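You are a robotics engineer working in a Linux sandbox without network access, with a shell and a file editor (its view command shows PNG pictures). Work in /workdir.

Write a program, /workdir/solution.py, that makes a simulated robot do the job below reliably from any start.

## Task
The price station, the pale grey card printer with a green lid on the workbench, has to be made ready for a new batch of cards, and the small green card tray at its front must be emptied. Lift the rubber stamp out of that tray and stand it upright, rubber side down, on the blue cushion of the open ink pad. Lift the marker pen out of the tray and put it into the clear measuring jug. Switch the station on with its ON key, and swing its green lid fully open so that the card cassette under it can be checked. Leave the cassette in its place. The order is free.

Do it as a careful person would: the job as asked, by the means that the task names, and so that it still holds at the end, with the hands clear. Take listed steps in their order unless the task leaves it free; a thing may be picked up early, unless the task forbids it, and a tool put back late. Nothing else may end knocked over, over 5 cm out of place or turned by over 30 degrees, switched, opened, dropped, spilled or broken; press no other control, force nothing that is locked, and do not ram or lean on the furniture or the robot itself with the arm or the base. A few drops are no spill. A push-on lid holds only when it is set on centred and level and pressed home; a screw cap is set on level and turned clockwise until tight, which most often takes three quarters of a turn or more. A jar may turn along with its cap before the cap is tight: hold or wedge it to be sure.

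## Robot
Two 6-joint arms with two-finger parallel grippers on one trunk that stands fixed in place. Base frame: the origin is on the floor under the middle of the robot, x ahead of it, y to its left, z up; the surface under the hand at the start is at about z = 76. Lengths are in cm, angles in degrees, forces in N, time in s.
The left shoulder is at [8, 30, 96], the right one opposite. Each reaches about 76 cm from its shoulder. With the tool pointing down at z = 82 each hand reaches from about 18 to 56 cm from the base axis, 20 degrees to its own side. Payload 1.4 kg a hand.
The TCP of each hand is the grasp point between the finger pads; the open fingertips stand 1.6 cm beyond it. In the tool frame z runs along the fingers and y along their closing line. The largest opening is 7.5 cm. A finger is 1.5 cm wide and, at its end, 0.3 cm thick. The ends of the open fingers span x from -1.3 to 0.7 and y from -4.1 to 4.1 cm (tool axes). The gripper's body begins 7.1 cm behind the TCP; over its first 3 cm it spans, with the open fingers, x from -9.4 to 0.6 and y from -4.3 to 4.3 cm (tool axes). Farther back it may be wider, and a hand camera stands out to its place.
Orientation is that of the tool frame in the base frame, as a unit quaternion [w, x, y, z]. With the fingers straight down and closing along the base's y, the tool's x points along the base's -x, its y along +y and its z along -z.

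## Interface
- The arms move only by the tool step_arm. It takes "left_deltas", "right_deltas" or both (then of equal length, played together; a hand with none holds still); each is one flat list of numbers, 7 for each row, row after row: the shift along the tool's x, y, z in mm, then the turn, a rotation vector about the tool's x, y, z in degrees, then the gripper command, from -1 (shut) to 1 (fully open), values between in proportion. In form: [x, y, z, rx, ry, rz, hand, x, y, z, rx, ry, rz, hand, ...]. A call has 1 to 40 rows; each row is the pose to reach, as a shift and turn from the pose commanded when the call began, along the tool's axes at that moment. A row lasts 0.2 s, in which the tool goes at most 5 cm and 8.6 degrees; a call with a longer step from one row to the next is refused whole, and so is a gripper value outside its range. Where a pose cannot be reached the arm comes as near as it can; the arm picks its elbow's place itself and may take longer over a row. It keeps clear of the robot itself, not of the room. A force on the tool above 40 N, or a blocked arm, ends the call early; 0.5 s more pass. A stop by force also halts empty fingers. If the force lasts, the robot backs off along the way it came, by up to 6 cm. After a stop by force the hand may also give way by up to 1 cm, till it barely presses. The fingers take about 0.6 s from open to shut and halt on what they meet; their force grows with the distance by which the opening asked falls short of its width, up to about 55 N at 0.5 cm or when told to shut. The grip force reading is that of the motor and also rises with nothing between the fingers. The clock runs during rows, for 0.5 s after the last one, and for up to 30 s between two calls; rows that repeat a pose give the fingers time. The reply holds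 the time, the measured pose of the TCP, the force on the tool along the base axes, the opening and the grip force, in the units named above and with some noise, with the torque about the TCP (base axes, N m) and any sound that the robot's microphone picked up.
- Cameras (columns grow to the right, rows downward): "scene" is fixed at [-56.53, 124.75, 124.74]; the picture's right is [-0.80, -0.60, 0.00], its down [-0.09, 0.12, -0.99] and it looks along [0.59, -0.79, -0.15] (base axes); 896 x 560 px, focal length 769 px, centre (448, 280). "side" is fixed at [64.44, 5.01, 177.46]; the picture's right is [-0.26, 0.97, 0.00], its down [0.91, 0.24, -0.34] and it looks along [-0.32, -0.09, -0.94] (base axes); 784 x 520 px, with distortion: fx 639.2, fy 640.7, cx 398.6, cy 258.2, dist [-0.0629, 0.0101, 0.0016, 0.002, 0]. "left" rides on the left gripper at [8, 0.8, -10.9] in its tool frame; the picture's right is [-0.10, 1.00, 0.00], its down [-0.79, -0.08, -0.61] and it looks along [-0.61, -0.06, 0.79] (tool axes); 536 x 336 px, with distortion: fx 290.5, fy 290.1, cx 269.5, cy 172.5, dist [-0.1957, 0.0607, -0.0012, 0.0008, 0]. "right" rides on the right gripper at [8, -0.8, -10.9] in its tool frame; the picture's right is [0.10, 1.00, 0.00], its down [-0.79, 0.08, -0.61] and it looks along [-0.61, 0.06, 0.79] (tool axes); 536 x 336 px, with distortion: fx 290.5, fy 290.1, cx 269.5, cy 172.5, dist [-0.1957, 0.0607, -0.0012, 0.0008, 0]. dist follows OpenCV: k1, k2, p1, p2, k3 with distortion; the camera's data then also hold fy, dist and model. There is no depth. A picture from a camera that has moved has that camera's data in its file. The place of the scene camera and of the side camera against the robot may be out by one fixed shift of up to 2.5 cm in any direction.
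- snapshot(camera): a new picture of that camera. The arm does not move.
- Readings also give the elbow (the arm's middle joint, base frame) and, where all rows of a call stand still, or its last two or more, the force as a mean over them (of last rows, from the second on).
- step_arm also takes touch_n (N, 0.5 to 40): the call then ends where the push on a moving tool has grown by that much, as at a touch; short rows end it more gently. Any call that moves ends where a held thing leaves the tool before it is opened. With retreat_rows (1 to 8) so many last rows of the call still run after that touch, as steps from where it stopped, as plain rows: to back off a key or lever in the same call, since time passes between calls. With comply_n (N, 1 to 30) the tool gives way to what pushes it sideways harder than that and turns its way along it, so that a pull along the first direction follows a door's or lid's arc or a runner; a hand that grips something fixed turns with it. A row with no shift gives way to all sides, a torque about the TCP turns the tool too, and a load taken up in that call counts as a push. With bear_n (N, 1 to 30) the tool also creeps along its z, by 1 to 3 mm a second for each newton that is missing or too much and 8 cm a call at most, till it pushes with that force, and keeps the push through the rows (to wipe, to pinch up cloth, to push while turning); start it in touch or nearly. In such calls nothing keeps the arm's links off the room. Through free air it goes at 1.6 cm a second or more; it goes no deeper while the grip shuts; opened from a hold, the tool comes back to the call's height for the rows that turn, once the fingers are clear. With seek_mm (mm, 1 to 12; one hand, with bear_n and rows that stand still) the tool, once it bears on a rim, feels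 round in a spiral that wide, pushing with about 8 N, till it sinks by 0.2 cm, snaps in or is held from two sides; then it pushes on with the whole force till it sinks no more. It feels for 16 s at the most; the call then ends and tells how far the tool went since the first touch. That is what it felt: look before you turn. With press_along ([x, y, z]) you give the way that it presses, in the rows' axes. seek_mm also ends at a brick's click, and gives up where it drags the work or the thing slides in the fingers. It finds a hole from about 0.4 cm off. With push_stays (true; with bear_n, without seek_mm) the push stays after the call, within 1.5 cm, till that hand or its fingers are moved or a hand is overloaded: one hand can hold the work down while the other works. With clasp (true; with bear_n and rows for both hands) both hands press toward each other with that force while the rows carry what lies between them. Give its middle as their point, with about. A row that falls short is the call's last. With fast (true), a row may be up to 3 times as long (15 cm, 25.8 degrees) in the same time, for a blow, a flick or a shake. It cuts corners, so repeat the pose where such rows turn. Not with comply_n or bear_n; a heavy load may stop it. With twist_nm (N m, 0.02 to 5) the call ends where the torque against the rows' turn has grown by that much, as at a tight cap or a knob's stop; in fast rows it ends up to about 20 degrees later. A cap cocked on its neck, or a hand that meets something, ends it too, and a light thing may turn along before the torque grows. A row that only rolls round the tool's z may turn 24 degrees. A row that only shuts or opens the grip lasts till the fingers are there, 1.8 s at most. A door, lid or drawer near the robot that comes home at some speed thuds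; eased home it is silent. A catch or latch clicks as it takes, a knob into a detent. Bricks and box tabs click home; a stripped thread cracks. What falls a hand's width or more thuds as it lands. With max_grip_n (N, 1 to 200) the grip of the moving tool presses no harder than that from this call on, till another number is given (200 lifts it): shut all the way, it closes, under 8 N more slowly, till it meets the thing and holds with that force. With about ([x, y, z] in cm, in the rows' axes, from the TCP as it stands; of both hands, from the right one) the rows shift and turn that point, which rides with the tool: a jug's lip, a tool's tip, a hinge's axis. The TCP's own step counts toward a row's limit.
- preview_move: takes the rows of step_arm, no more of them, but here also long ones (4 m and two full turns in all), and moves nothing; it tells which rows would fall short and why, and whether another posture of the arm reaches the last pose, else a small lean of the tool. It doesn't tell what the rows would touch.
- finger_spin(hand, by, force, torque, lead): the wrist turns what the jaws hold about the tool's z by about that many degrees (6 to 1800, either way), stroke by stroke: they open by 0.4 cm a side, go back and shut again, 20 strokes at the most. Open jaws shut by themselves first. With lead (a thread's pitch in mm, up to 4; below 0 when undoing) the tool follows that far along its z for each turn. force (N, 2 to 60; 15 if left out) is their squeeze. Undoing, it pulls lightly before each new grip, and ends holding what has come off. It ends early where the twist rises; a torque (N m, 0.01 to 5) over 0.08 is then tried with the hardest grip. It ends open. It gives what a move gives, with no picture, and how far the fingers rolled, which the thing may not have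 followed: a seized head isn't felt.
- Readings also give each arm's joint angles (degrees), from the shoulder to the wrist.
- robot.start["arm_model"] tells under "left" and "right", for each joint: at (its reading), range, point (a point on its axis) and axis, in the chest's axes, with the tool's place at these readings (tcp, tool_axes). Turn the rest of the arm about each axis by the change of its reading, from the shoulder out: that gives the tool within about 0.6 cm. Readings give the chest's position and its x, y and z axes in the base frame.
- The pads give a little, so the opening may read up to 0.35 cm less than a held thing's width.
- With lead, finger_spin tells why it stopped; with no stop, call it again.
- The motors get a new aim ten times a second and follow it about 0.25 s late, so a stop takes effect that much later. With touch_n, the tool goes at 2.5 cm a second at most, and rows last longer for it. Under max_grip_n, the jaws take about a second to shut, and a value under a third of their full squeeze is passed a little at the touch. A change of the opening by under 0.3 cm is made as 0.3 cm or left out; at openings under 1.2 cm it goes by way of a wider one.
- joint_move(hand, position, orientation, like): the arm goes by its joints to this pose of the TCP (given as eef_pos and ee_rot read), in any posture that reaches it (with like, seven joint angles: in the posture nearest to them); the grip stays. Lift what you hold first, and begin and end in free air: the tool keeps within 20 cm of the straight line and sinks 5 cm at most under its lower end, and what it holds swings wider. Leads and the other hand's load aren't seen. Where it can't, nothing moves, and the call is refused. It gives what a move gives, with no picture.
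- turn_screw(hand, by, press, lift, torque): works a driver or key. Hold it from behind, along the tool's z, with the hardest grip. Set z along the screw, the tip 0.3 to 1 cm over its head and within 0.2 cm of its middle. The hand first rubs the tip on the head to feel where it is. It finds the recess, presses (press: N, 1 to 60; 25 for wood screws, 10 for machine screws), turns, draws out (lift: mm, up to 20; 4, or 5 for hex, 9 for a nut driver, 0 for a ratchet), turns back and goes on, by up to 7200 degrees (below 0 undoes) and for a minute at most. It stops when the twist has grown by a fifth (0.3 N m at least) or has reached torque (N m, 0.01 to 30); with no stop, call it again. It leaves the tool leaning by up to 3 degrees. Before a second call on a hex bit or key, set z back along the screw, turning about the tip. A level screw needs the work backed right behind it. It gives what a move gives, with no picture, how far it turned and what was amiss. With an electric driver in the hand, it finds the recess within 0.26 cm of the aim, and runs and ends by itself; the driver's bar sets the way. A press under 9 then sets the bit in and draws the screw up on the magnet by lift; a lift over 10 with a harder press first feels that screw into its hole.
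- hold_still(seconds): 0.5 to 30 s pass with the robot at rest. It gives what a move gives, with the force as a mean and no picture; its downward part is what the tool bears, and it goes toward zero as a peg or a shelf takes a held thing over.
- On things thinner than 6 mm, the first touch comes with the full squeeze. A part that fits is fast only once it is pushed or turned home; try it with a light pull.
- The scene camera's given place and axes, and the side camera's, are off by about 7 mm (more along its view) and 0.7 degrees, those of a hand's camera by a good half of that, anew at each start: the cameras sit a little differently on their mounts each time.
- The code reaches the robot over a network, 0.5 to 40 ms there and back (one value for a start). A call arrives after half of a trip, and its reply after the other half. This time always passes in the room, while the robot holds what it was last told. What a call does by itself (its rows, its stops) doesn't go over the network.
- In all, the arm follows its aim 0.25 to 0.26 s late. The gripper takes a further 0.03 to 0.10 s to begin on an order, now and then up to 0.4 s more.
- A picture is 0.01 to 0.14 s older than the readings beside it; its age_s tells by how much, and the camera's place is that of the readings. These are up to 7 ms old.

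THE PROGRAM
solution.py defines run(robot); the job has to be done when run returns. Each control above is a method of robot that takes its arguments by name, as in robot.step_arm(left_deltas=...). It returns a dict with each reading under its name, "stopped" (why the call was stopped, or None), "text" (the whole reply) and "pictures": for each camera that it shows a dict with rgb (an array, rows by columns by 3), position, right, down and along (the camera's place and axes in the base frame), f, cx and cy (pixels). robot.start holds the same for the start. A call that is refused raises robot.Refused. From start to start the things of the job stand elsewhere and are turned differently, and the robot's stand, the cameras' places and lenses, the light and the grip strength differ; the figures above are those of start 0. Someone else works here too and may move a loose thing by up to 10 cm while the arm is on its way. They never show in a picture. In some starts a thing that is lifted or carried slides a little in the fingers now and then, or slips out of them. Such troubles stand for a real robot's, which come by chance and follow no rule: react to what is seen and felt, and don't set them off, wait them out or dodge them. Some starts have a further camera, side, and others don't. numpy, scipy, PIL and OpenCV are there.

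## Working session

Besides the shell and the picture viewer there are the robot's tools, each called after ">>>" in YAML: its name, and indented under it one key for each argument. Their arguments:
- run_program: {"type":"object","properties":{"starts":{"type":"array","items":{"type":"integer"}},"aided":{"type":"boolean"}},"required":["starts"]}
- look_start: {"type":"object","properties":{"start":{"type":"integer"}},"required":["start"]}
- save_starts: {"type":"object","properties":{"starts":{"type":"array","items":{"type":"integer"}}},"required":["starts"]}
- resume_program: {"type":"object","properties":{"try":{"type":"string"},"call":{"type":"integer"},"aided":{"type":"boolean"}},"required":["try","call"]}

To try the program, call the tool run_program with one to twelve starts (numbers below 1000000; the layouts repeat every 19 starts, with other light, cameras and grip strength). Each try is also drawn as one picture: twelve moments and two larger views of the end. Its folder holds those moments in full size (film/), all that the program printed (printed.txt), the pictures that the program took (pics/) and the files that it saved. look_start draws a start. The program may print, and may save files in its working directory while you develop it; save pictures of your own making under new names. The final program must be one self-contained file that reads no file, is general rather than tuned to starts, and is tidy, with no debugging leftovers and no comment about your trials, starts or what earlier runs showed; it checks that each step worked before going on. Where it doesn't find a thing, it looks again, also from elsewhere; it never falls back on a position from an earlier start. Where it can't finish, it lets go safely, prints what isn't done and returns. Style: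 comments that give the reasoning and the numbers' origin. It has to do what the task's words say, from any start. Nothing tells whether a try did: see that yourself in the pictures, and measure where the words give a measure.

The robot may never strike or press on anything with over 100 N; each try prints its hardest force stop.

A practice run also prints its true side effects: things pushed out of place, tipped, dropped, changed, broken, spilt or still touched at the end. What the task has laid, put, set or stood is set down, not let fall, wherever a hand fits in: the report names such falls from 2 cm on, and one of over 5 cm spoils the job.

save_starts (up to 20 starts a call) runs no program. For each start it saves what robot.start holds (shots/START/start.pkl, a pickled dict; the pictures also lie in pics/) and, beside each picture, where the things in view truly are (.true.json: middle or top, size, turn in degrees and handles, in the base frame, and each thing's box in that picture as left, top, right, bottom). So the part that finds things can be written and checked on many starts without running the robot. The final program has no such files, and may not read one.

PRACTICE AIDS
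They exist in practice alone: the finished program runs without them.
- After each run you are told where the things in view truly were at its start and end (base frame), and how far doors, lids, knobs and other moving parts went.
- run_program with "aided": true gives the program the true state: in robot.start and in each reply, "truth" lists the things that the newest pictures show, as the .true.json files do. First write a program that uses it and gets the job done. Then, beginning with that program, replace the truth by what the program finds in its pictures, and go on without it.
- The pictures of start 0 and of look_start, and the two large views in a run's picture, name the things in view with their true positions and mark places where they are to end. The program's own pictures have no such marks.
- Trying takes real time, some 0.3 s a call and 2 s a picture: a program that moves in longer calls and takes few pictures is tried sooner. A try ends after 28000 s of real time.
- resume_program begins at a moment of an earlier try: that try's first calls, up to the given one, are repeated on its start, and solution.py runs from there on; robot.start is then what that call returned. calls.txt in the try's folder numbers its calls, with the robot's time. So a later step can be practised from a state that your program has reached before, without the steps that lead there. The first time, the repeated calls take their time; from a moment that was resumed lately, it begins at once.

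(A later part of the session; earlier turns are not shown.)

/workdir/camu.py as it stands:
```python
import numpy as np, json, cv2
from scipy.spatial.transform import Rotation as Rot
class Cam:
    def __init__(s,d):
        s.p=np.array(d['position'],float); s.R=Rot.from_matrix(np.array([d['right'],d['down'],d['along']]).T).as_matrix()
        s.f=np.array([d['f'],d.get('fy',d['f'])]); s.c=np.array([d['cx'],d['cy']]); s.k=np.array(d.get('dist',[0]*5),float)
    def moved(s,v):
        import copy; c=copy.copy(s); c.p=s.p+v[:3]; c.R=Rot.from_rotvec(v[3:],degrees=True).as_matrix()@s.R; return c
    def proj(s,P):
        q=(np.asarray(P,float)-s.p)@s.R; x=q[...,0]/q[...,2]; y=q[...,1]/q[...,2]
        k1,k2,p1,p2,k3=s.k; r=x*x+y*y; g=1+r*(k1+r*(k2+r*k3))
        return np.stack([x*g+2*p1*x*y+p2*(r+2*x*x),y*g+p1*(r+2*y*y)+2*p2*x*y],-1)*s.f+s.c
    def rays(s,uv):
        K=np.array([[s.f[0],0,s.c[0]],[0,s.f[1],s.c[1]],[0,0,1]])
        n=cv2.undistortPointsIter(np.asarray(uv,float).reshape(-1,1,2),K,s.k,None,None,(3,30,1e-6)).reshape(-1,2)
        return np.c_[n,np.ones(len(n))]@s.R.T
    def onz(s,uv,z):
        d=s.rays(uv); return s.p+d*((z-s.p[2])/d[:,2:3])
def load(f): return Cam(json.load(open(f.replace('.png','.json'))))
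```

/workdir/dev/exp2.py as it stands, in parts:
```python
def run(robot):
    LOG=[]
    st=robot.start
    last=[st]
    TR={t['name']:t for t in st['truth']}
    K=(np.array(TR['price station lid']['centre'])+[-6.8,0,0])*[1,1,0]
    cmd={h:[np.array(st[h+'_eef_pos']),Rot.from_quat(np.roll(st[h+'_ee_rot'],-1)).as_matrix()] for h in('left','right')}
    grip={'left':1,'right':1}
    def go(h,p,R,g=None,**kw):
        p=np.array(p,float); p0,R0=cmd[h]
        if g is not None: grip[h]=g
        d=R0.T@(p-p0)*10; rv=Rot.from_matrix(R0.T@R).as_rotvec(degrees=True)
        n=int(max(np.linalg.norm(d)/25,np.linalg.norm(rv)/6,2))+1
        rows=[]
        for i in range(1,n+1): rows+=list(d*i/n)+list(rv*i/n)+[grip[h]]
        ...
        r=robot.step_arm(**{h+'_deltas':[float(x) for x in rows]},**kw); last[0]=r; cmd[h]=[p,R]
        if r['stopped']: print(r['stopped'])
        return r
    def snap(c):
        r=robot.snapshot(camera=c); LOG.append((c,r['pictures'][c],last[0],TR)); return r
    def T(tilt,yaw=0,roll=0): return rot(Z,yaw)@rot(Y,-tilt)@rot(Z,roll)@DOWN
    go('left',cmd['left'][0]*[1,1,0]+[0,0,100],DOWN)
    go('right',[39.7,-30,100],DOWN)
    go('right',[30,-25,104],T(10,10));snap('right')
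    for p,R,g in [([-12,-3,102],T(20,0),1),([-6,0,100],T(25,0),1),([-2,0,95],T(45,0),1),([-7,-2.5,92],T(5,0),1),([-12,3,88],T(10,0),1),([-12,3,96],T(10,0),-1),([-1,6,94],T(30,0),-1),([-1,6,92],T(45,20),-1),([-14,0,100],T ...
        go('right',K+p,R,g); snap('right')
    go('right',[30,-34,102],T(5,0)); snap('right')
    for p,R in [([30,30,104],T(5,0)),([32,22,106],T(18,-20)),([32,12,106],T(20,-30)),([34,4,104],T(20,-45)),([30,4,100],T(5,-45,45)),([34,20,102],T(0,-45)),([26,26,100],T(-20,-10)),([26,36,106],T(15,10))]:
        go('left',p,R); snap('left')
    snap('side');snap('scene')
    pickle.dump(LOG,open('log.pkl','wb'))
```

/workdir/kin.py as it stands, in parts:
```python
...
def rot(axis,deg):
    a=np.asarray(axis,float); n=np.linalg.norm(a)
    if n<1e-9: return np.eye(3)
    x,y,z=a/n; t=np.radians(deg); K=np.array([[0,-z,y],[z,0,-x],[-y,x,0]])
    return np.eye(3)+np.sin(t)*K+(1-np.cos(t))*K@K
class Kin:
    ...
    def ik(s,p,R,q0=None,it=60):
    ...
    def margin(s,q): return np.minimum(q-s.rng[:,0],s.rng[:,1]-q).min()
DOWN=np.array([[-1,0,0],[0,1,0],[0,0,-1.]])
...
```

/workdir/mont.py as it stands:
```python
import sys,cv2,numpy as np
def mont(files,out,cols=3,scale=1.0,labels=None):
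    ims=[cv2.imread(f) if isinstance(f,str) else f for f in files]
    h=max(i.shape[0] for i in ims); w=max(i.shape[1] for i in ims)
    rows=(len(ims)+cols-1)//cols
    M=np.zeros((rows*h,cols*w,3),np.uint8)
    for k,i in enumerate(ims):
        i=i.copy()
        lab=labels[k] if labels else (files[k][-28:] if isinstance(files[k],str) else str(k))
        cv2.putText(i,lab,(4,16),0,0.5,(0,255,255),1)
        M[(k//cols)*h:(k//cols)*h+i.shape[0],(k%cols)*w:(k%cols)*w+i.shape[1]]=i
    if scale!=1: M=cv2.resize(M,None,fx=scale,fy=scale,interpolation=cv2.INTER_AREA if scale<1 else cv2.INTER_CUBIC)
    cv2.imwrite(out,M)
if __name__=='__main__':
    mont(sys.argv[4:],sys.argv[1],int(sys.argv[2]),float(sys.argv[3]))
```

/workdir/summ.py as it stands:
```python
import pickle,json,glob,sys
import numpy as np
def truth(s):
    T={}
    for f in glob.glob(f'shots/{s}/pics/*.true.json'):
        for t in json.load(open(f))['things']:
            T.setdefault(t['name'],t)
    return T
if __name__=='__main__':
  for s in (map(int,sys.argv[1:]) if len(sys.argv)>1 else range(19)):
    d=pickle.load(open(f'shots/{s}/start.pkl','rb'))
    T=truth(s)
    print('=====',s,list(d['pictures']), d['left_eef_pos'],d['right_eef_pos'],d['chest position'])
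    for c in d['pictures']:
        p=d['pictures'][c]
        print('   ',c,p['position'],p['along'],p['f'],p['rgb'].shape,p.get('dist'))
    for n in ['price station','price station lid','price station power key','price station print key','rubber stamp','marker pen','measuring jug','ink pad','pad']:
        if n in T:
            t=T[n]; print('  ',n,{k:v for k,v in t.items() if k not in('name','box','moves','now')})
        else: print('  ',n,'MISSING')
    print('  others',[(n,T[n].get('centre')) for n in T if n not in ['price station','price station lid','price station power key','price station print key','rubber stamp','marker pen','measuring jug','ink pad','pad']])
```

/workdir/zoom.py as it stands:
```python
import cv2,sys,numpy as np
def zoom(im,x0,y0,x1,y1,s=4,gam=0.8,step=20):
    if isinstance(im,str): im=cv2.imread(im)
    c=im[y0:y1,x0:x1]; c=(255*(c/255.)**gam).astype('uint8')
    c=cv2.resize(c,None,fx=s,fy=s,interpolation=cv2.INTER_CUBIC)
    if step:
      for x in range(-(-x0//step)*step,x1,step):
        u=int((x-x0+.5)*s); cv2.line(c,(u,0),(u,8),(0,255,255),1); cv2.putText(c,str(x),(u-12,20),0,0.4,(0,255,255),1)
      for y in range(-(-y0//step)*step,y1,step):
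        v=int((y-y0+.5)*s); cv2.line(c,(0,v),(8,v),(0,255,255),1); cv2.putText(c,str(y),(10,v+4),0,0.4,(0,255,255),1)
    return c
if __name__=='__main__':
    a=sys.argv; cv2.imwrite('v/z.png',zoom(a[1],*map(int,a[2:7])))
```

View /workdir/v/z.png

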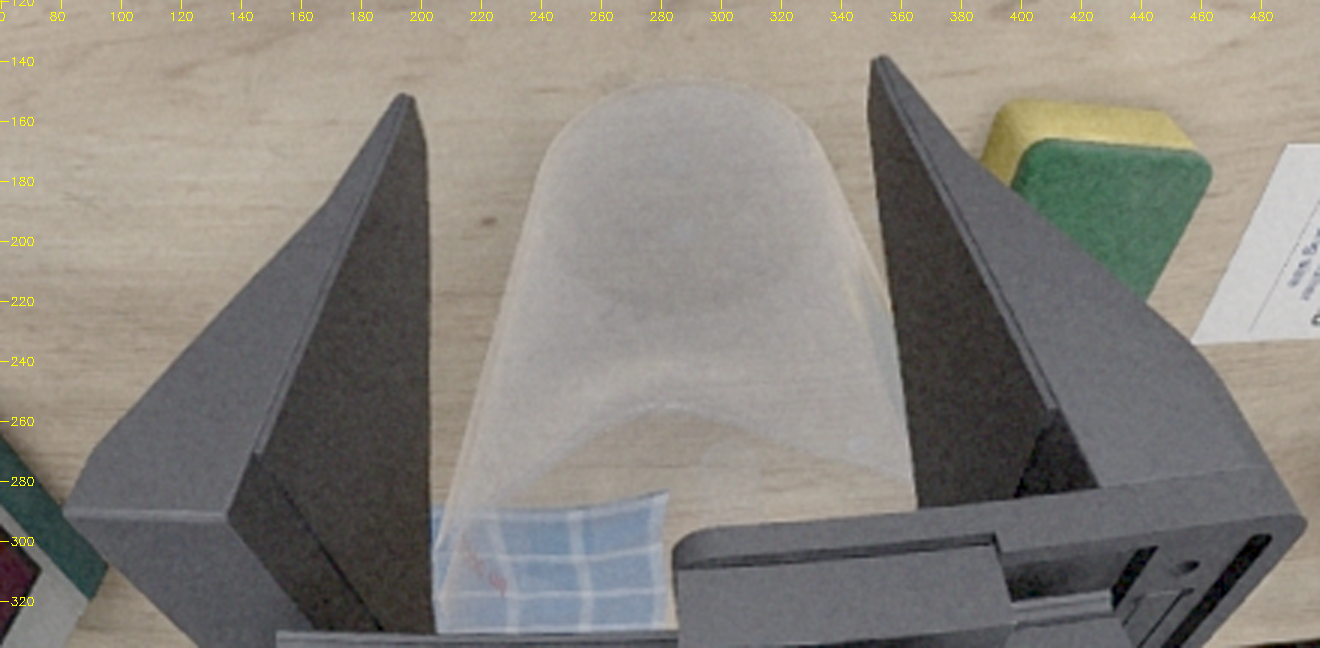

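```bash
cd /workdir; cat > vis0.py <<'E'
import numpy as np, cv2
from scipy.spatial.transform import Rotation as Rot
from kin import *
from camu import Cam
def turn(v): return Rot.from_rotvec(v,degrees=True).as_matrix()
def lens(cam,q):
    x=q[...,0]/q[...,2]; y=q[...,1]/q[...,2]
    k1,k2,p1,p2,k3=cam.k; r=x*x+y*y; g=1+r*(k1+r*(k2+r*k3))
    return np.stack([x*g+2*p1*x*y+p2*(r+2*x*x),y*g+p1*(r+2*y*y)+2*p2*x*y],-1)*cam.f+cam.c
def sample(img,uv):
    return cv2.remap(img,uv[...,0].astype('f4'),uv[...,1].astype('f4'),cv2.INTER_LINEAR,borderMode=cv2.BORDER_REPLICATE)
def grey(pic): return cv2.GaussianBlur(pic['rgb'].astype('f4')@np.array([.3,.5,.2],'f4'),(0,0),0.7)
def edges(img,uv,n,reach):
    t=np.arange(-reach-1,reach+1.01,0.5); tang=n[:,::-1]*[1,-1]
    pr=sum(sample(img,uv[:,None]+t[None,:,None]*n[:,None]+k*tang[:,None]) for k in(-1,0,1))/3
    g=(pr[:,2:]-pr[:,:-2]); tt=t[1:-1]
    sc=g*np.exp(-0.5*(tt/reach)**2)
    sc=np.where((g>=np.roll(g,1,1))&(g>=np.roll(g,-1,1)),sc,0)
    i=sc[:,1:-1].argmax(1)+1; k=np.arange(len(uv))
    a,b,c=g[k,i-1],g[k,i],g[k,i+1]
    return tt[i]+0.5*np.clip(0.5*(a-c)/np.minimum(a-2*b+c,-1e-6),-1,1),np.where(sc[k,i]>0,b,0)/(pr[k,i+1]+20)
def box(x0,x1,y0,y1,z0,z1): return np.array([(x,y,z) for x in(x0,x1) for y in(y0,y1) for z in (z0,z1)],float)
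def ring(x,y,z,r,n=20):
    a=np.arange(n)*2*np.pi/n; return np.c_[x+r*np.cos(a),y+r*np.sin(a),np.full(n,z)]
def tool(r,h): return np.array(r[h+'_eef_pos']),Rot.from_quat(np.roll(r[h+'_ee_rot'],-1)).as_matrix()
E
cat > fitfinger.py <<'E'
from vis0 import *
import glob
from scipy.optimize import least_squares
np.set_printoptions(precision=2,suppress=True,linewidth=150)
def chain(m,w,s):
    P=np.array([(m[0],0,-1.5),(m[1],0,1.6),(m[2],0,1.6),(m[2],m[3],1.6),(m[2],m[4],m[5]),(m[2],m[6],-3.5)])
    P[:,1]=s*(P[:,1]+w/2); return P
NS=[12,4,2,10,10]
def samples(m,w):
    P=[];Q=[]
    for s in(1,-1):
        c=chain(m,w,s)
        for i,n in enumerate(NS):
            t=((np.arange(n)+.5)/n)[:,None]; p=c[i]+t*(c[i+1]-c[i]); P.append(p); Q.append(p+s*0.01*(c[i+1]-c[i]))
    return np.vstack(P),np.vstack(Q)
D=[]
for s in range(38):
    d=pickle.load(open(f'shots/{s}/start.pkl','rb'))
    if s%19 in(2,3): continue
    D.append(('left',d['pictures']['left'],d))
for f in glob.glob('runs/004*/log.pkl'):
    L=pickle.load(open(f,'rb')); D.append(('right',L[7][1],L[7][2])); D.append(('right',L[5][1],L[5][2]))
m=np.array([-2.2,-0.6,0.55,0.3,0.7,-1,1.6]); V=np.zeros((len(D),6))
cams=[]
for h,pic,r in D:
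    c=Cam(pic); p,R=tool(r,h); c.p=R.T@(c.p-p); c.R=R.T@c.R; cams.append(c)
print(cams[0].p,cams[-1].p,np.std([c.p for c in cams[:30]],0),cams[0].R,cams[-1].R)
G=[grey(d[1]) for d in D]; W=[d[2][d[0]+'_gripper_width'] for d in D]
for reach in(14,10,6,3,2,2):
    T=[]
    for c,g,w,v in zip(cams,G,W,V):
        P,Q=samples(m,w); cc=c.moved(v); uv=cc.proj(P); t=cc.proj(Q)-uv; t/=np.linalg.norm(t,axis=1)[:,None]; n=np.c_[t[:,1],-t[:,0]]
        if n[0,0]>0: n=-n
        o,st=edges(g,uv,n,reach); T.append((uv+o[:,None]*n,n,st>0.05))
    def res(x):
        r=[]
        for i,(c,w,(uv,n,ok)) in enumerate(zip(cams,W,T)):
            v=x[7+6*i:][:6]; r.append(((c.moved(v).proj(samples(x[:7],w)[0])-uv)*n).sum(1)*ok); r.append(v/[.3,.3,.3,.3,.3,.3]*.5)
        return np.concatenate(r)
    import scipy.sparse as sp
    n1=2*sum(NS)+6; S=sp.lil_matrix((n1*len(D),7+6*len(D))); S[:,:7]=1
    for i in range(len(D)): S[n1*i:n1*i+n1,7+6*i:13+6*i]=1
    s=least_squares(res,np.r_[m,V.ravel()],jac_sparsity=S,loss='cauchy',f_scale=max(.5,reach/5),max_nfev=15); m=s.x[:7]; V=s.x[7:].reshape(-1,6)
    print(reach,m,np.median(abs(s.fun)),V.mean(0),V.std(0))
print(V[-8:],W[-8:])
E
python3 fitfinger.py
```

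```text
[  8.01   0.82 -10.9 ] [  8.03  -0.78 -10.91] [0.02 0.02 0.02] [[-0.1  -0.79 -0.61]
 [ 0.99 -0.08 -0.06]
 [ 0.   -0.61  0.79]] [[ 0.1  -0.79 -0.61]
 [ 1.    0.08  0.06]
 [ 0.   -0.61  0.79]]
14 [-2.74 -0.59  0.7   0.23  0.67 -0.94  1.65] 0.630597092108403 [ 0.05  0.03  0.02 -0.    0.01 -0.  ] [0.22 0.18 0.09 0.04 0.05 0.04]
10 [-2.74 -0.52  0.66  0.25  0.73 -0.99  1.73] 0.4347185664895797 [ 0.06  0.02  0.04 -0.    0.02 -0.  ] [0.25 0.19 0.16 0.04 0.05 0.04]
6 [-2.79 -0.51  0.66  0.27  0.74 -1.05  1.74] 0.29995682960827214 [ 0.06  0.02  0.04 -0.    0.02 -0.  ] [0.25 0.19 0.19 0.05 0.05 0.04]
3 [-2.83 -0.5   0.65  0.27  0.75 -1.07  1.75] 0.19648934976208443 [ 0.06  0.02  0.05 -0.    0.02 -0.  ] [0.26 0.19 0.21 0.05 0.05 0.04]
2 [-2.84 -0.5   0.65  0.28  0.76 -1.08  1.76] 0.15163509767901212 [ 0.06  0.02  0.05 -0.    0.02 -0.  ] [0.26 0.19 0.22 0.05 0.05 0.04]
2 [-2.85 -0.5   0.65  0.28  0.76 -1.09  1.76] 0.1450251734748832 [ 0.06  0.02  0.05 -0.    0.02 -0.  ] [0.26 0.19 0.22 0.05 0.05 0.04]
[[ 0.02 -0.18  0.03  0.03 -0.    0.02]
 [ 0.11 -0.36  0.2   0.05  0.03  0.05]
 [ 0.3   0.26  0.15 -0.04  0.07 -0.02]
 [ 0.03  0.25  0.12 -0.08  0.03 -0.08]
 [ 0.18  0.26  0.07 -0.02  0.04 -0.01]
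 [-0.21  0.28  0.27 -0.06 -0.02 -0.06]
 [ 0.26  0.06  0.15 -0.    0.07 -0.01]
 [ 0.29  0.2  -0.16 -0.03  0.04 -0.06]] [0.0, 7.49, 0.0, 7.5, 0.0, 7.5, 0.0, 7.5]
```

```bash
cd /workdir
cat > fitst.py <<'E'
from vis0 import *
import glob,sys
from scipy.optimize import least_squares
import scipy.sparse as sp
np.set_printoptions(precision=2,suppress=True,linewidth=170)
def chain(w,s):
    P=np.array([(-2.85,0,-1.5),(-.5,0,1.6),(.65,0,1.6),(.65,.28,1.6),(.65,.76,-1.09),(.65,1.76,-3.5)]); P[:,1]=s*(P[:,1]+w/2); return P
def mount(h,pic,r):
    c=Cam(pic); p,R=tool(r,h); c.p=R.T@(c.p-p); c.R=R.T@c.R; g=grey(pic); w=r[h+'_gripper_width']
    P=[];Q=[]
    for s in(1,-1):
        ch=chain(w,s)
        for i,n in enumerate([12,4,2,10,10]):
            t=((np.arange(n)+.5)/n)[:,None]; p=ch[i]+t*(ch[i+1]-ch[i]); P.append(p); Q.append(p+s*0.01*(ch[i+1]-ch[i]))
    P=np.vstack(P);Q=np.vstack(Q); v=np.zeros(3)
    for reach in (16,10,6,3,2):
        cc=c.moved(np.r_[v,0,0,0]); uv=cc.proj(P); t=cc.proj(Q)-uv; t/=np.linalg.norm(t,axis=1)[:,None]; n=np.c_[t[:,1],-t[:,0]]
        if n[0,0]>0:n=-n
        o,st=edges(g,uv,n,reach); uv=uv+o[:,None]*n; ok=st>.05
        v=least_squares(lambda v:np.r_[((c.moved(np.r_[v,0,0,0]).proj(P)-uv)*n).sum(1)*ok,v],v,loss='cauchy',f_scale=max(.5,reach/5)).x
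    return v
def gripmask(c,w,shape):
    M=np.zeros(shape,'u1')
    for s in(1,-1):
        P=np.vstack([chain(w,s),[(.65,s*(w/2+2.2),-5.5),(-6,s*w/2,-5.5),(-6,s*(w/2+2.2),-5.5)]])
        cv2.fillConvexPoly(M,cv2.convexHull(c.proj(P).astype('i4')),1)
    M[275:]=1
    return cv2.dilate(M,np.ones((9,9)))
par=dict(lx0=-1.55,lx1=1.4,ly0=0.1,ly1=4.3,lz=12.5,kr=1.3,kz=12.6,dx0=2.2,dx1=11.4,dy=6.75,dz0=13.5,dz1=13.9,sx=12.4,sy=7.1,sz0=14.4,sz1=18.1,tx=-9.6,ty=6.05,tz0=1.9,tz1=3.1,hx0=1.0,hx1=3.3,hy=2.1,hz0=13.9,hz1=14.6,px=-2.4,py=9.1,pz=2.0)
keys=list(par)
def parts(m):
    p=dict(zip(keys,m))
    return [box(p['lx0'],p['lx1'],p['ly0'],p['ly1'],p['lz'],p['lz']),box(p['lx0'],p['lx1'],-p['ly1'],-p['ly0'],p['lz'],p['lz']),ring(0,6,p['kz'],p['kr']),ring(0,-6,p['kz'],p['kr']),
      box(p['dx0'],p['dx1'],-p['dy'],p['dy'],p['dz0'],p['dz1']),box(p['hx0'],p['hx1'],-p['hy'],p['hy'],p['hz0'],p['hz1']),box(p['sx'],p['sx'],-p['sy'],p['sy'],p['sz0'],p['sz1']),
      box(p['tx'],-2.2,-p['ty'],p['ty'],p['tz0'],p['tz1']),box(p['px'],-2.2,-p['py'],p['py'],0,p['pz'])]
def outline(c,PP,mask):
    off=0;A=[];B=[];Tt=[];H=[]
    for P in PP:
        q=(P-c.p)@c.R; H.append(cv2.convexHull((q[:,:2]/np.maximum(q[:,2:],1)).astype('f4'),returnPoints=False).ravel())
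    polys=[c.proj(P[h]).astype('f4') for P,h in zip(PP,H)]
    for k,(P,h) in enumerate(zip(PP,H)):
        for a,b in zip(h,np.roll(h,-1)):
            L=np.linalg.norm(P[a]-P[b]); n=max(1,int(L/.4))
            if L<.3: continue
            for t in (np.arange(n)+.5)/n:
                p=P[a]+t*(P[b]-P[a]); q=(p-c.p)@c.R
                if q[2]<2 or abs(q[0]/q[2])>1.2 or abs(q[1]/q[2])>.8: continue
                u=c.proj(p)
                if not(3<u[0]<mask.shape[1]-4 and 3<u[1]<mask.shape[0]-4) or mask[int(u[1]),int(u[0])]: continue
                if k>3 and any(j!=k and j>3 and cv2.pointPolygonTest(polys[j],(float(u[0]),float(u[1])),True)>-2 for j in range(len(PP))): continue
                if k>=7 and p[0]>-2.3 : continue
                A.append(off+a);B.append(off+b);Tt.append(t)
        off+=len(P)
    return np.array(A),np.array(B),np.array(Tt)[:,None]
def labels(pic,c):
    hsv=cv2.cvtColor(cv2.GaussianBlur(pic['rgb'],(3,3),0),cv2.COLOR_RGB2HSV).astype(int); h,s,v=hsv.transpose(2,0,1)
    out=[]
    for m in((h>58)&(h<78)&(s>110)&(v>50),(h<13)&(h>3)&(s>150)&(v>90)):
        n,l,st,ce=cv2.connectedComponentsWithStats(cv2.morphologyEx(m.astype('u1'),cv2.MORPH_CLOSE,np.ones((5,5))))
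        out.append([(st[i,4],ce[i]) for i in range(1,n) if st[i,4]>60])
    best=None
    for ag,g in out[0]:
        for ar,r in out[1]:
            G,Rr=c.onz([g,r],88.5); d=np.linalg.norm(G-Rr)
            if 3<d<5.5 and (best is None or ag+ar>best[0]): best=(ag+ar,g,r)
    return best
D=[]
for f in sorted(glob.glob('runs/004*/log.pkl')):
    L=pickle.load(open(f,'rb')); K=np.r_[np.array(L[0][3]['price station lid']['centre'][:2])-[6.8,0],76]
    mv={'right':mount('right',L[5][1],L[5][2]),'left':mount('left',L[17][1],L[17][2])}; print(f,mv)
    for i,(h,pic,r,_) in enumerate(L):
        if h not in mv: continue
        p,R=tool(r,h); c=Cam(pic); c.p=c.p+R@mv[h]
        ct=Cam(pic); ct.p=R.T@(c.p-p); ct.R=R.T@c.R
        mask=gripmask(ct,r[h+'_gripper_width'],pic['rgb'].shape[:2]); b=labels(pic,c)
        if b is None or i in(5,10,11,15,16,17): continue
        c.p=c.p-K; p=p-K
        def cam(v,c=c,p=p):
            cc=c.moved(np.r_[0,0,0,v[3:]]); cc.p=p+v[:3]+turn(v[3:])@(c.p-p); return cc
        v=least_squares(lambda v:np.r_[(cam(v).proj([(0,2.2,12.5),(0,-2.2,12.5)])-[b[1],b[2]]).ravel()/2,v/[.6,.6,.6,3,3,3]],np.zeros(6)).x
        D.append(dict(f=f,i=i,h=h,cam=cam,v=v,g=grey(pic),mask=mask,pic=pic,R=R,q=r[h+'_joint angles'],p=p+K))
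m0=np.array([par[k] for k in keys]); m=m0.copy(); nm=len(m)
sg=np.array([.02 if k in('tx',) else .5 for k in keys])
for it,reach in enumerate((10,8,6,4,3,2,2)):
    for d in D:
        c=d['cam'](d['v']); PP=parts(m); a,b,t=outline(c,PP,d['mask']); P=np.vstack(PP); p=P[a]+t*(P[b]-P[a]); uv=c.proj(p); tg=c.proj(p+.01*(P[b]-P[a]))-uv; tg/=np.linalg.norm(tg,axis=1)[:,None]; n=np.c_[tg[:,1],-tg[:,0]]
        o,st=edges(d['g'],uv,n,reach); ok=st>.04; d['T']=(a[ok],b[ok],t[ok],(uv+o[:,None]*n)[ok],n[ok])
    def res(x):
        P=np.vstack(parts(x[:nm])); r=[]
        for i,d in enumerate(D):
            a,b,t,uv,n=d['T']; v=x[nm+6*i:][:6]; r+=[((d['cam'](v).proj(P[a]+t*(P[b]-P[a]))-uv)*n).sum(1),v/[.6,.6,.6,3,3,3]*.5]
        return np.concatenate(r+[(x[:nm]-m0)/sg*(30 if it<2 else 1)])
    ns=[len(d['T'][0])+6 for d in D]; S=sp.lil_matrix((sum(ns)+nm,nm+6*len(D))); S[:,:nm]=1; o=0
    for i,n in enumerate(ns): S[o:o+n,nm+6*i:nm+6+6*i]=1; o+=n
    s=least_squares(res,np.r_[m,np.concatenate([d['v'] for d in D])],jac_sparsity=S,loss='cauchy',f_scale=max(.5,reach/5),max_nfev=25,x_scale='jac'); m=s.x[:nm]
    for i,d in enumerate(D): d['v']=s.x[nm+6*i:][:6]
    print(reach,np.median(abs(s.fun)))
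print(dict(zip(keys,m.round(2).tolist())))
ims=[]
for d in D:
    print(d['f'][8:16],d['i'],d['h'],d['v'],'tool',d['R'].T@d['v'][3:],np.round(d['q'])[[0,1,3,4,5,6]],len(d['T'][0]))
    im=cv2.resize(d['pic']['rgb'][...,::-1],None,fx=2,fy=2,interpolation=cv2.INTER_CUBIC); a,b,t,uv,n=d['T']; P=np.vstack(parts(m))
    for u in d['cam'](d['v']).proj(P[a]+t*(P[b]-P[a])): cv2.circle(im,tuple((u*2+.5).round().astype(int)),1,(255,0,255),-1)
    ims.append(im[:500,200:900])
from mont import mont
mont([ims[i] for i in(1,2,4,6)],'v/a.png',2)
E
time python3 fitst.py
```

```text
runs/004_start11/log.pkl {'right': array([0.04, 0.28, 0.14]), 'left': array([ 0.55,  0.32, -0.83])}
runs/004_start3/log.pkl {'right': array([ 0.1 , -0.38,  0.25]), 'left': array([ 0.43, -0.11,  0.07])}
runs/004_start4/log.pkl {'right': array([ 0.33,  0.21, -0.24]), 'left': array([-0.19,  0.09,  0.24])}
runs/004_start8/log.pkl {'right': array([-0.26,  0.3 ,  0.4 ]), 'left': array([ 0.44, -0.04, -0.5 ])}
10 0.4089044131152868
8 0.3755429722368717
6 0.24138063009129174
4 0.25870713543626234
3 0.209622527804905
2 0.17715349559415516
2 0.16446113105290422
{'lx0': -1.78, 'lx1': 1.2, 'ly0': 0.12, 'ly1': 4.29, 'lz': 12.64, 'kr': 1.32, 'kz': 12.6, 'dx0': 2.78, 'dx1': 11.45, 'dy': 6.89, 'dz0': 13.48, 'dz1': 13.92, 'sx': 12.46, 'sy': 7.15, 'sz0': 14.32, 'sz1': 18.06, 'tx': -9.48, 'ty': 6.17, 'tz0': 2.05, 'tz1': 2.98, 'hx0': 1.27, 'hx1': 3.3, 'hy': 2.16, 'hz0': 14.12, 'hz1': 14.6, 'px': -2.37, 'py': 8.75, 'pz': 2.0}
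_start11 0 right [ 0.03  0.01  0.15  1.94 -4.43 -2.98] tool [-0.6  -4.71  3.11] [11. -4. 94. 80. 90.  1.] 330
_start11 1 right [-0.2   0.22  0.45  3.03 -4.32 -2.73] tool [-1.93 -4.34  3.57] [18.  6. 89. 67. 96. 16.] 300
_start11 7 right [ 0.53  0.43 -0.17  3.99 -6.01 -0.74] tool [-3.13 -6.01  2.6 ] [ 26.  28.  80.  45. 102.  23.] 145
_start11 8 right [ 0.77  0.91  0.58  4.15 -5.13 -1.79] tool [-0.29 -6.23  2.82] [ 25.  18. 107.  11.  94.   4.] 162
_start3/ 1 right [ 0.03 -0.18 -0.16 -0.29  0.56 -1.62] tool [0.81 0.56 1.43] [23. 21. 69. 71. 97. 21.] 329
_start3/ 2 right [-0.02 -0.23 -0.19 -0.19  0.65 -1.59] tool [0.83 0.64 1.38] [ 24.  34.  56.  67. 100.  22.] 299
_start3/ 3 right [-0.11 -0.21 -0.34  0.28  0.72 -1.4 ] tool [0.77 0.72 1.2 ] [ 25.  25.  90.  24. 107.  19.] 249
_start3/ 4 right [-0.08 -0.12 -0.04 -0.47  0.39 -0.97] tool [0.56 0.4  0.92] [19. 48. 48. 78. 92. 19.] 165
_start3/ 7 right [-0.08 -0.24 -0.22 -0.29  0.68 -1.7 ] tool [1.1  0.67 1.34] [ 29.  47.  49.  57. 104.  26.] 246
_start3/ 8 right [-0.38 -0.06 -0.31  0.13  1.32 -1.25] tool [0.45 1.2  1.3 ] [28. 32. 87. 18. 96.  6.] 278
_start3/ 9 right [-0.   -0.24 -0.13 -0.52  0.58 -1.63] tool [1.02 0.6  1.37] [28. 20. 77. 66. 99. 26.] 357
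_start4/ 7 right [-0.77  0.44  0.44 -2.05  3.7  -1.82] tool [2.66 3.71 0.59] [ 34.  66.  15.  75. 106.  30.] 157
_start4/ 9 right [-0.31  0.37 -0.12 -0.67 -1.07  0.23] tool [ 0.48 -1.06 -0.54] [ 34.  64.  18.  73. 106.  29.] 57
_start8/ 9 right [-0.11 -0.28 -0.16  0.16  0.24 -1.51] tool [0.6  0.25 1.4 ] [ 28.  22.  78.  53. 103.  24.] 321
real	0m10.658s
user	0m10.648s
sys	0m0.133s
```

View /workdir/v/a.png

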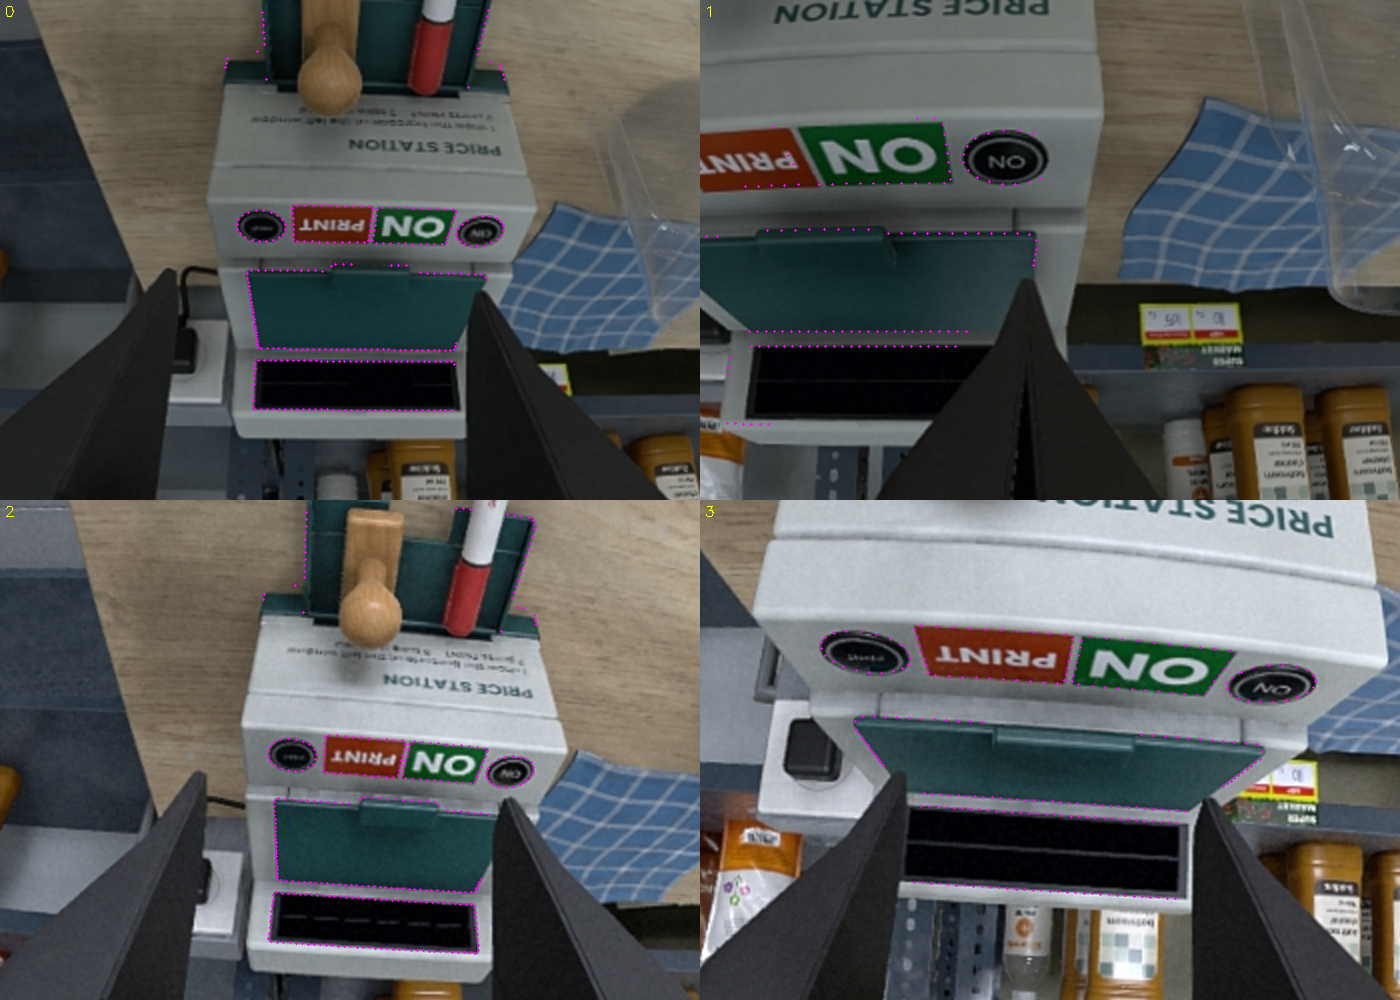

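```bash
cd /workdir; python3 - <<'E'
from zoom import *; from mont import mont
import pickle,glob
from camu import *
ims=[]
for f in sorted(glob.glob('runs/004*/log.pkl')):
    L=pickle.load(open(f,'rb'))
    for i in (2,3,4,7):
        im=L[i][1]['rgb'][...,::-1]; ims.append(im[:230,110:430].copy())
mont(ims,'v/a.png',4,1.0)
# colours in side pictures via truth
from summ import truth
for s in range(0,38,2):
    d=pickle.load(open(f'shots/{s}/start.pkl','rb')); pic=d['pictures']['side']; hsv=cv2.cvtColor(pic['rgb'],cv2.COLOR_RGB2HSV)
    T=[t for t in json.load(open(f'shots/{s}/pics/000_side.true.json'))['things'] if t['name']=='price station lid'][0]; b=T['box']
    x0,y0,x1,y1=b; sub=hsv[max(y0-20,0):y1+20,max(x0-20,0):x1+20].reshape(-1,3).astype(int)
    g=sub[(sub[:,0]>50)&(sub[:,0]<80)&(sub[:,1]>100)]; r=sub[((sub[:,0]<14)|(sub[:,0]>175))&(sub[:,1]>140)]; lid=hsv[(y0+y1)//2,(x0+x1)//2]
    print(s,len(g),np.median(g,0),len(r),np.median(r,0),lid)
E
```

```text
0 406 [ 65. 166.  73.] 704 [  9. 207. 126.] [88 96 64]
2 309 [ 69. 197.  67.] 472 [  8.  202.5 102. ] [ 93 162  55]
4 271 [ 69. 191.  67.] 311 [  9. 217. 101.] [ 92 158  58]
6 167 [ 68. 183.  66.] 232 [  8.  215.5 105. ] [ 92 142  61]
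8 77 [ 63. 143.  49.] 143 [  7. 213.  87.] [ 89 149  48]
10 89 [ 68. 143.  60.] 145 [  7. 204.  95.] [ 91 158  50]
12 88 [ 66.  143.5  73. ] 134 [  8.  200.5 115. ] [ 90 144  62]
14 252 [ 62.  170.5  58. ] 454 [  8. 227.  99.] [ 85 130  47]
16 99 [ 66. 147.  66.] 154 [  8.  203.5 111. ] [ 90 137  54]
18 33 [ 55. 125.  56.] 131 [  7. 182. 100.] [ 87 133  50]
20 163 [ 65. 195.  47.] 478 [  8. 201.  76.] [ 90 136  43]
22 243 [ 66. 167.  67.] 457 [  8. 215. 113.] [ 89 123  52]
24 180 [ 65.  190.5  57. ] 227 [  8. 225.  96.] [ 89 147  52]
26 231 [ 66. 202.  57.] 367 [  8. 221.  99.] [ 91 141  49]
28 357 [ 63. 201.  57.] 491 [  8. 235. 103.] [ 84 146  49]
30 212 [ 68. 182.  80.] 259 [  8. 218. 131.] [ 92 140  73]
32 185 [ 66. 189.  72.] 669 [  8. 171.  65.] [ 90 123  62]
34 175 [ 72. 176.  70.] 196 [  8.  207.5 110. ] [ 94 149  65]
36 96 [ 65.  146.5  62.5] 131 [  8. 206. 101.] [ 88 146  56]
```

View /workdir/v/a.png

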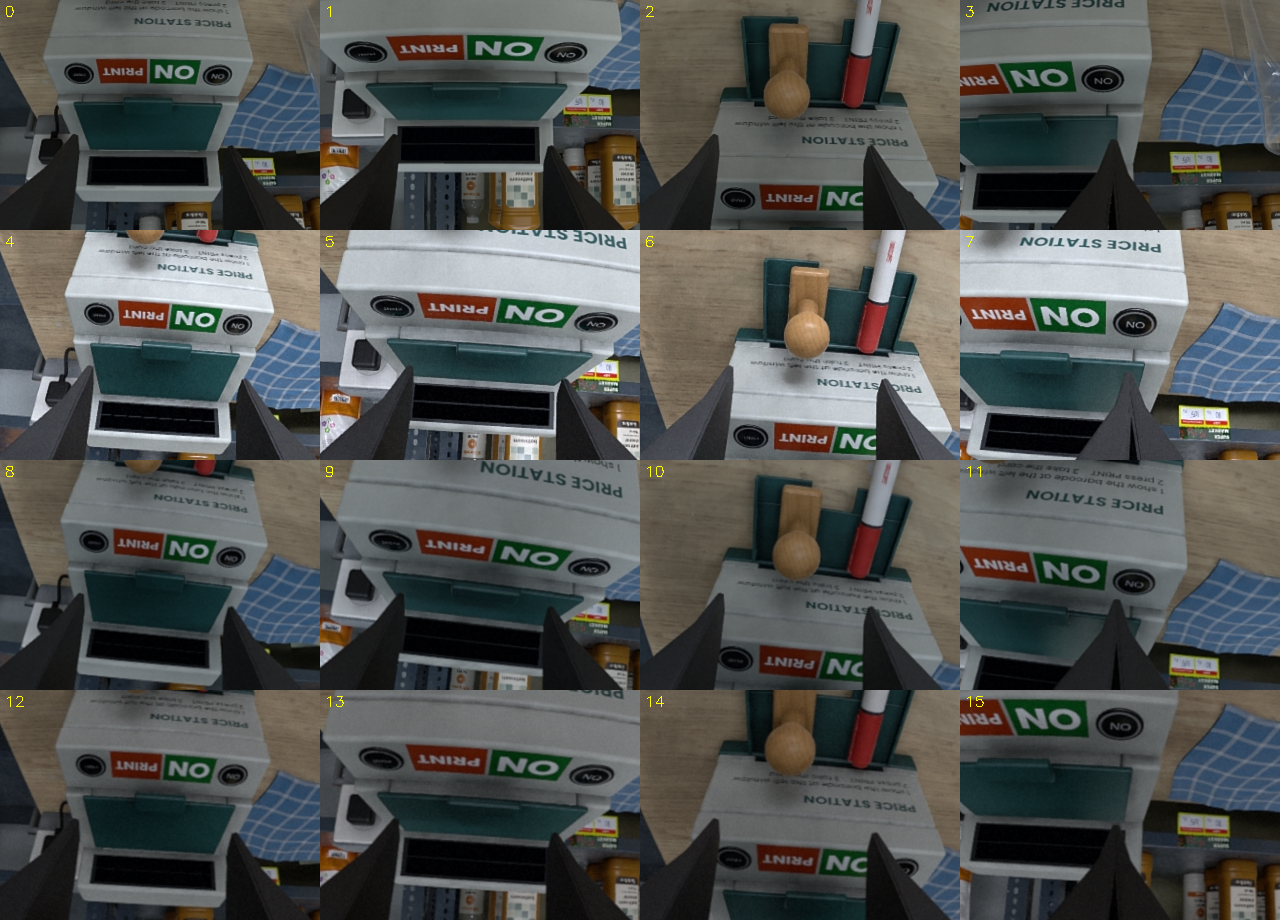

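```bash
cd /workdir; sed -i 's/(h>58)&(h<78)&(s>110)&(v>50),(h<13)&(h>3)&(s>150)&(v>90)/(h>52)\&(h<80)\&(s>110)\&(v>25),(h<13)\&(h>3)\&(s>150)\&(v>40)/; s/if 3<d<5.5/if 2.5<d<5.5/' fitst.py; sed -i 's/for i in(1,2,4,6)/for i in(3,4,12,20)/' fitst.py; python3 fitst.py | cut -c1-330
```

```text
runs/004_start11/log.pkl {'right': array([0.04, 0.28, 0.14]), 'left': array([ 0.55,  0.32, -0.83])}
runs/004_start3/log.pkl {'right': array([ 0.1 , -0.38,  0.25]), 'left': array([ 0.43, -0.11,  0.07])}
runs/004_start4/log.pkl {'right': array([ 0.33,  0.21, -0.24]), 'left': array([-0.19,  0.09,  0.24])}
runs/004_start8/log.pkl {'right': array([-0.26,  0.3 ,  0.4 ]), 'left': array([ 0.44, -0.04, -0.5 ])}
10 0.3519564832630452
8 0.34537029266359637
6 0.23887305466245476
4 0.23273435239381596
3 0.19248430746217055
2 0.17094502644300802
2 0.15738592273195645
{'lx0': -1.72, 'lx1': 1.25, 'ly0': 0.12, 'ly1': 4.29, 'lz': 12.64, 'kr': 1.32, 'kz': 12.65, 'dx0': 2.82, 'dx1': 11.52, 'dy': 6.9, 'dz0': 13.5, 'dz1': 13.9, 'sx': 12.5, 'sy': 7.14, 'sz0': 14.33, 'sz1': 18.07, 'tx': -9.57, 'ty': 6.17, 'tz0': 2.03, 'tz1': 3.08, 'hx0': 1.27, 'hx1': 3.3, 'hy': 2.16, 'hz0': 14.17, 'hz1': 14.6, 'px': -
_start11 0 right [ 0.   -0.05  0.34  1.99 -4.19 -2.95] tool [-0.7  -4.48  3.1 ] [11. -4. 94. 80. 90.  1.] 334
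_start11 1 right [-0.16  0.22  0.51  3.03 -4.23 -2.74] tool [-1.93 -4.25  3.58] [18.  6. 89. 67. 96. 16.] 303
_start11 2 right [-0.28  0.42  0.64  3.2  -4.16 -2.91] tool [-1.71 -4.18  3.95] [20. 16. 83. 58. 98. 18.] 300
_start11 3 right [-0.56  0.43  1.26  3.98 -4.11 -2.25] tool [-1.31 -4.09  4.4 ] [ 21.  11. 109.  18. 105.  16.] 284
_start11 4 right [-0.06  0.43  0.16  1.58 -4.   -3.1 ] tool [-1.31 -3.97  3.25] [15. 31. 78. 66. 92. 15.] 168
_start11 6 right [-0.23  0.44  0.3   2.84 -3.95 -3.14] tool [-2.3  -3.94  3.56] [25. 20. 86. 66. 94. 25.] 153
_start11 7 right [-0.21  0.67  0.57  2.93 -4.23 -3.51] tool [-0.84 -4.24  4.48] [ 26.  28.  80.  45. 102.  23.] 248
_start11 8 right [-0.78  0.66  1.22  3.83 -3.15 -2.1 ] tool [-0.34 -4.25  3.29] [ 25.  18. 107.  11.  94.   4.] 291
_start11 9 right [-0.32  0.48  0.6   3.55 -3.87 -2.52] tool [-2.47 -3.9   3.56] [24.  5. 96. 62. 98. 23.] 348
_start3/ 1 right [ 0.05 -0.2  -0.08 -0.25  0.68 -1.6 ] tool [0.77 0.68 1.42] [23. 21. 69. 71. 97. 21.] 330
_start3/ 2 right [ 0.03 -0.24 -0.16 -0.18  0.71 -1.58] tool [0.82 0.7  1.37] [ 24.  34.  56.  67. 100.  22.] 300
_start3/ 3 right [-0.08 -0.22 -0.31  0.3   0.8  -1.32] tool [0.7  0.8  1.16] [ 25.  25.  90.  24. 107.  19.] 250
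_start3/ 4 right [-0.09 -0.16  0.06 -0.35  0.58 -0.81] tool [0.42 0.58 0.77] [19. 48. 48. 78. 92. 19.] 171
_start3/ 6 right [-0.03 -0.3   0.11 -0.74  0.72 -1.51] tool [0.98 0.72 1.37] [28. 37. 59. 75. 94. 28.] 163
_start3/ 7 right [-0.05 -0.24 -0.18 -0.22  0.79 -1.65] tool [1.02 0.77 1.33] [ 29.  47.  49.  57. 104.  26.] 246
_start3/ 8 right [-0.36 -0.06 -0.28  0.18  1.44 -1.22] tool [0.37 1.3  1.34] [28. 32. 87. 18. 96.  6.] 281
_start3/ 9 right [ 0.05 -0.24 -0.08 -0.53  0.67 -1.62] tool [1.02 0.69 1.36] [28. 20. 77. 66. 99. 26.] 361
_start4/ 1 right [ 0.03 -0.42 -0.22 -1.58  2.02  1.01] tool [ 1.14  2.03 -1.48] [29. 27. 61. 74. 99. 28.] 307
_start4/ 2 right [ 0.03 -0.54 -0.39 -1.7   2.05  1.06] tool [ 1.1   2.05 -1.68] [ 30.  41.  44.  72. 102.  28.] 297
_start4/ 3 right [ 0.05 -0.65 -0.68 -2.09  2.06  1.03] tool [ 0.79  2.05 -2.2 ] [ 31.  31.  81.  28. 111.  24.] 241
_start4/ 4 right [-0.35 -0.58 -0.75 -1.23  2.65  1.71] tool [ 0.97  2.68 -1.82] [25. 58. 30. 84. 93. 25.] 158
_start4/ 7 right [-0.31 -0.74 -0.36 -1.62  1.4   1.14] tool [ 0.88  1.38 -1.79] [ 34.  66.  15.  75. 106.  30.] 216
_start4/ 8 right [-0.6  -0.9  -1.24 -2.54  3.29  1.25] tool [ 1.49  3.35 -2.33] [ 34.  62.  23.  69. 106.  28.] 208
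_start4/ 9 right [-0.46 -0.9  -0.91 -2.19  2.24  1.17] tool [ 1.29  2.26 -2.09] [ 34.  64.  18.  73. 106.  29.] 245
_start8/ 1 right [ 0.02 -0.24 -0.03  0.2   0.34 -1.71] tool [0.4  0.32 1.68] [20. 35. 49. 77. 96. 19.] 293
_start8/ 2 right [-0.03 -0.3  -0.14  0.17  0.37 -1.64] tool [0.55 0.36 1.55] [22. 56. 16. 84. 99. 20.] 308
_start8/ 3 right [-0.1  -0.4  -0.23  0.58  0.44 -1.24] tool [0.45 0.45 1.29] [ 22.  36.  74.  29. 106.  16.] 253
_start8/ 4 right [-0.18 -0.2  -0.    0.12  0.74 -1.27] tool [0.22 0.74 1.25] [19. 63. 19. 83. 95. 18.] 219
_start8/ 6 right [-0.18 -0.27  0.12 -0.39  0.92 -1.69] tool [0.91 0.93 1.47] [27. 42. 54. 67. 99. 26.] 152
_start8/ 7 right [ 0.08 -0.38 -0.25  0.17  0.49 -1.63] tool [0.93 0.48 1.35] [ 28.  55.  34.  54. 107.  22.] 276
_start8/ 8 right [-0.16 -0.2  -0.36  0.59  0.73 -0.71] tool [0.06 0.54 1.05] [26. 39. 78. 10. 98.  2.] 83
_start8/ 9 right [-0.09 -0.26 -0.04  0.12  0.47 -1.55] tool [0.64 0.48 1.41] [ 28.  22.  78.  53. 103.  24.] 323
```

```bash
cd /workdir
python3 - <<'E'
s=open('dev/exp2.py').read()
i=s.index("    go('right',[30,-25,104]")
s=s[:i]+'''    for p,R in [([-14,0,100],T(20,0)),([-6,0,100],T(25,0)),([-2,0,97],T(45,0)),([-8,-3,100],T(50,10,40)),([-8,-4,99],T(60,20,80)),([-3,0,96],T(70,0,90)),([-8,0,100],T(40,0,0)),([-8,4,99],T(60,-15,-70)),([-10,0,102],T(30,0,0)),([-14,-6,100],T(25,70,-60)),([-12,-8,100],T(15,40,0)),([-20,-10,100],T(15,20,0)),([-14,0,100],T(20,0))]:
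        go('right',K+p,R); snap('right')
    go('right',[30,-34,102],T(5,0)); snap('right')
    go('left',[30,30,104],T(5,0)); snap('left')
    for p,R in [([-18,22,106],T(25,-45)),([-14,12,104],T(35,-45)),([-10,8,102],T(45,-40)),([-14,6,101],T(45,-55,40)),([-20,8,101],T(35,-60,60)),([-20,10,102],T(20,-20)),([-12,10,102],T(55,-30,-40)),([-6,18,104],T(50,-50,-30)),([-18,22,106],T(25,-45))]:
        go('left',K+p,R); snap('left')
    pickle.dump(LOG,open('log.pkl','wb'))
'''
open('dev/exp3.py','w').write(s)
from kin import *
d=pickle.load(open('shots/11/start.pkl','rb'))
def T(tilt,yaw=0,roll=0): return rot(Z,yaw)@rot(Y,-tilt)@rot(Z,roll)@DOWN
import re
for K in ([50.2,-17,0],[55.2,-12,0]):
  for h,l in zip(('right','left'),re.findall(r'for p,R in (\[.*\]):',s)):
    k=Kin(d,h)
    for p,R in eval(l):
        q,e=k.ik(np.array(K)+p,R)
        if e>.1 or k.margin(q)<4: print(K,h,p,q.round(),round(e,1))
E
cat kin.py dev/exp3.py > solution.py
```

```text
(no output)
```

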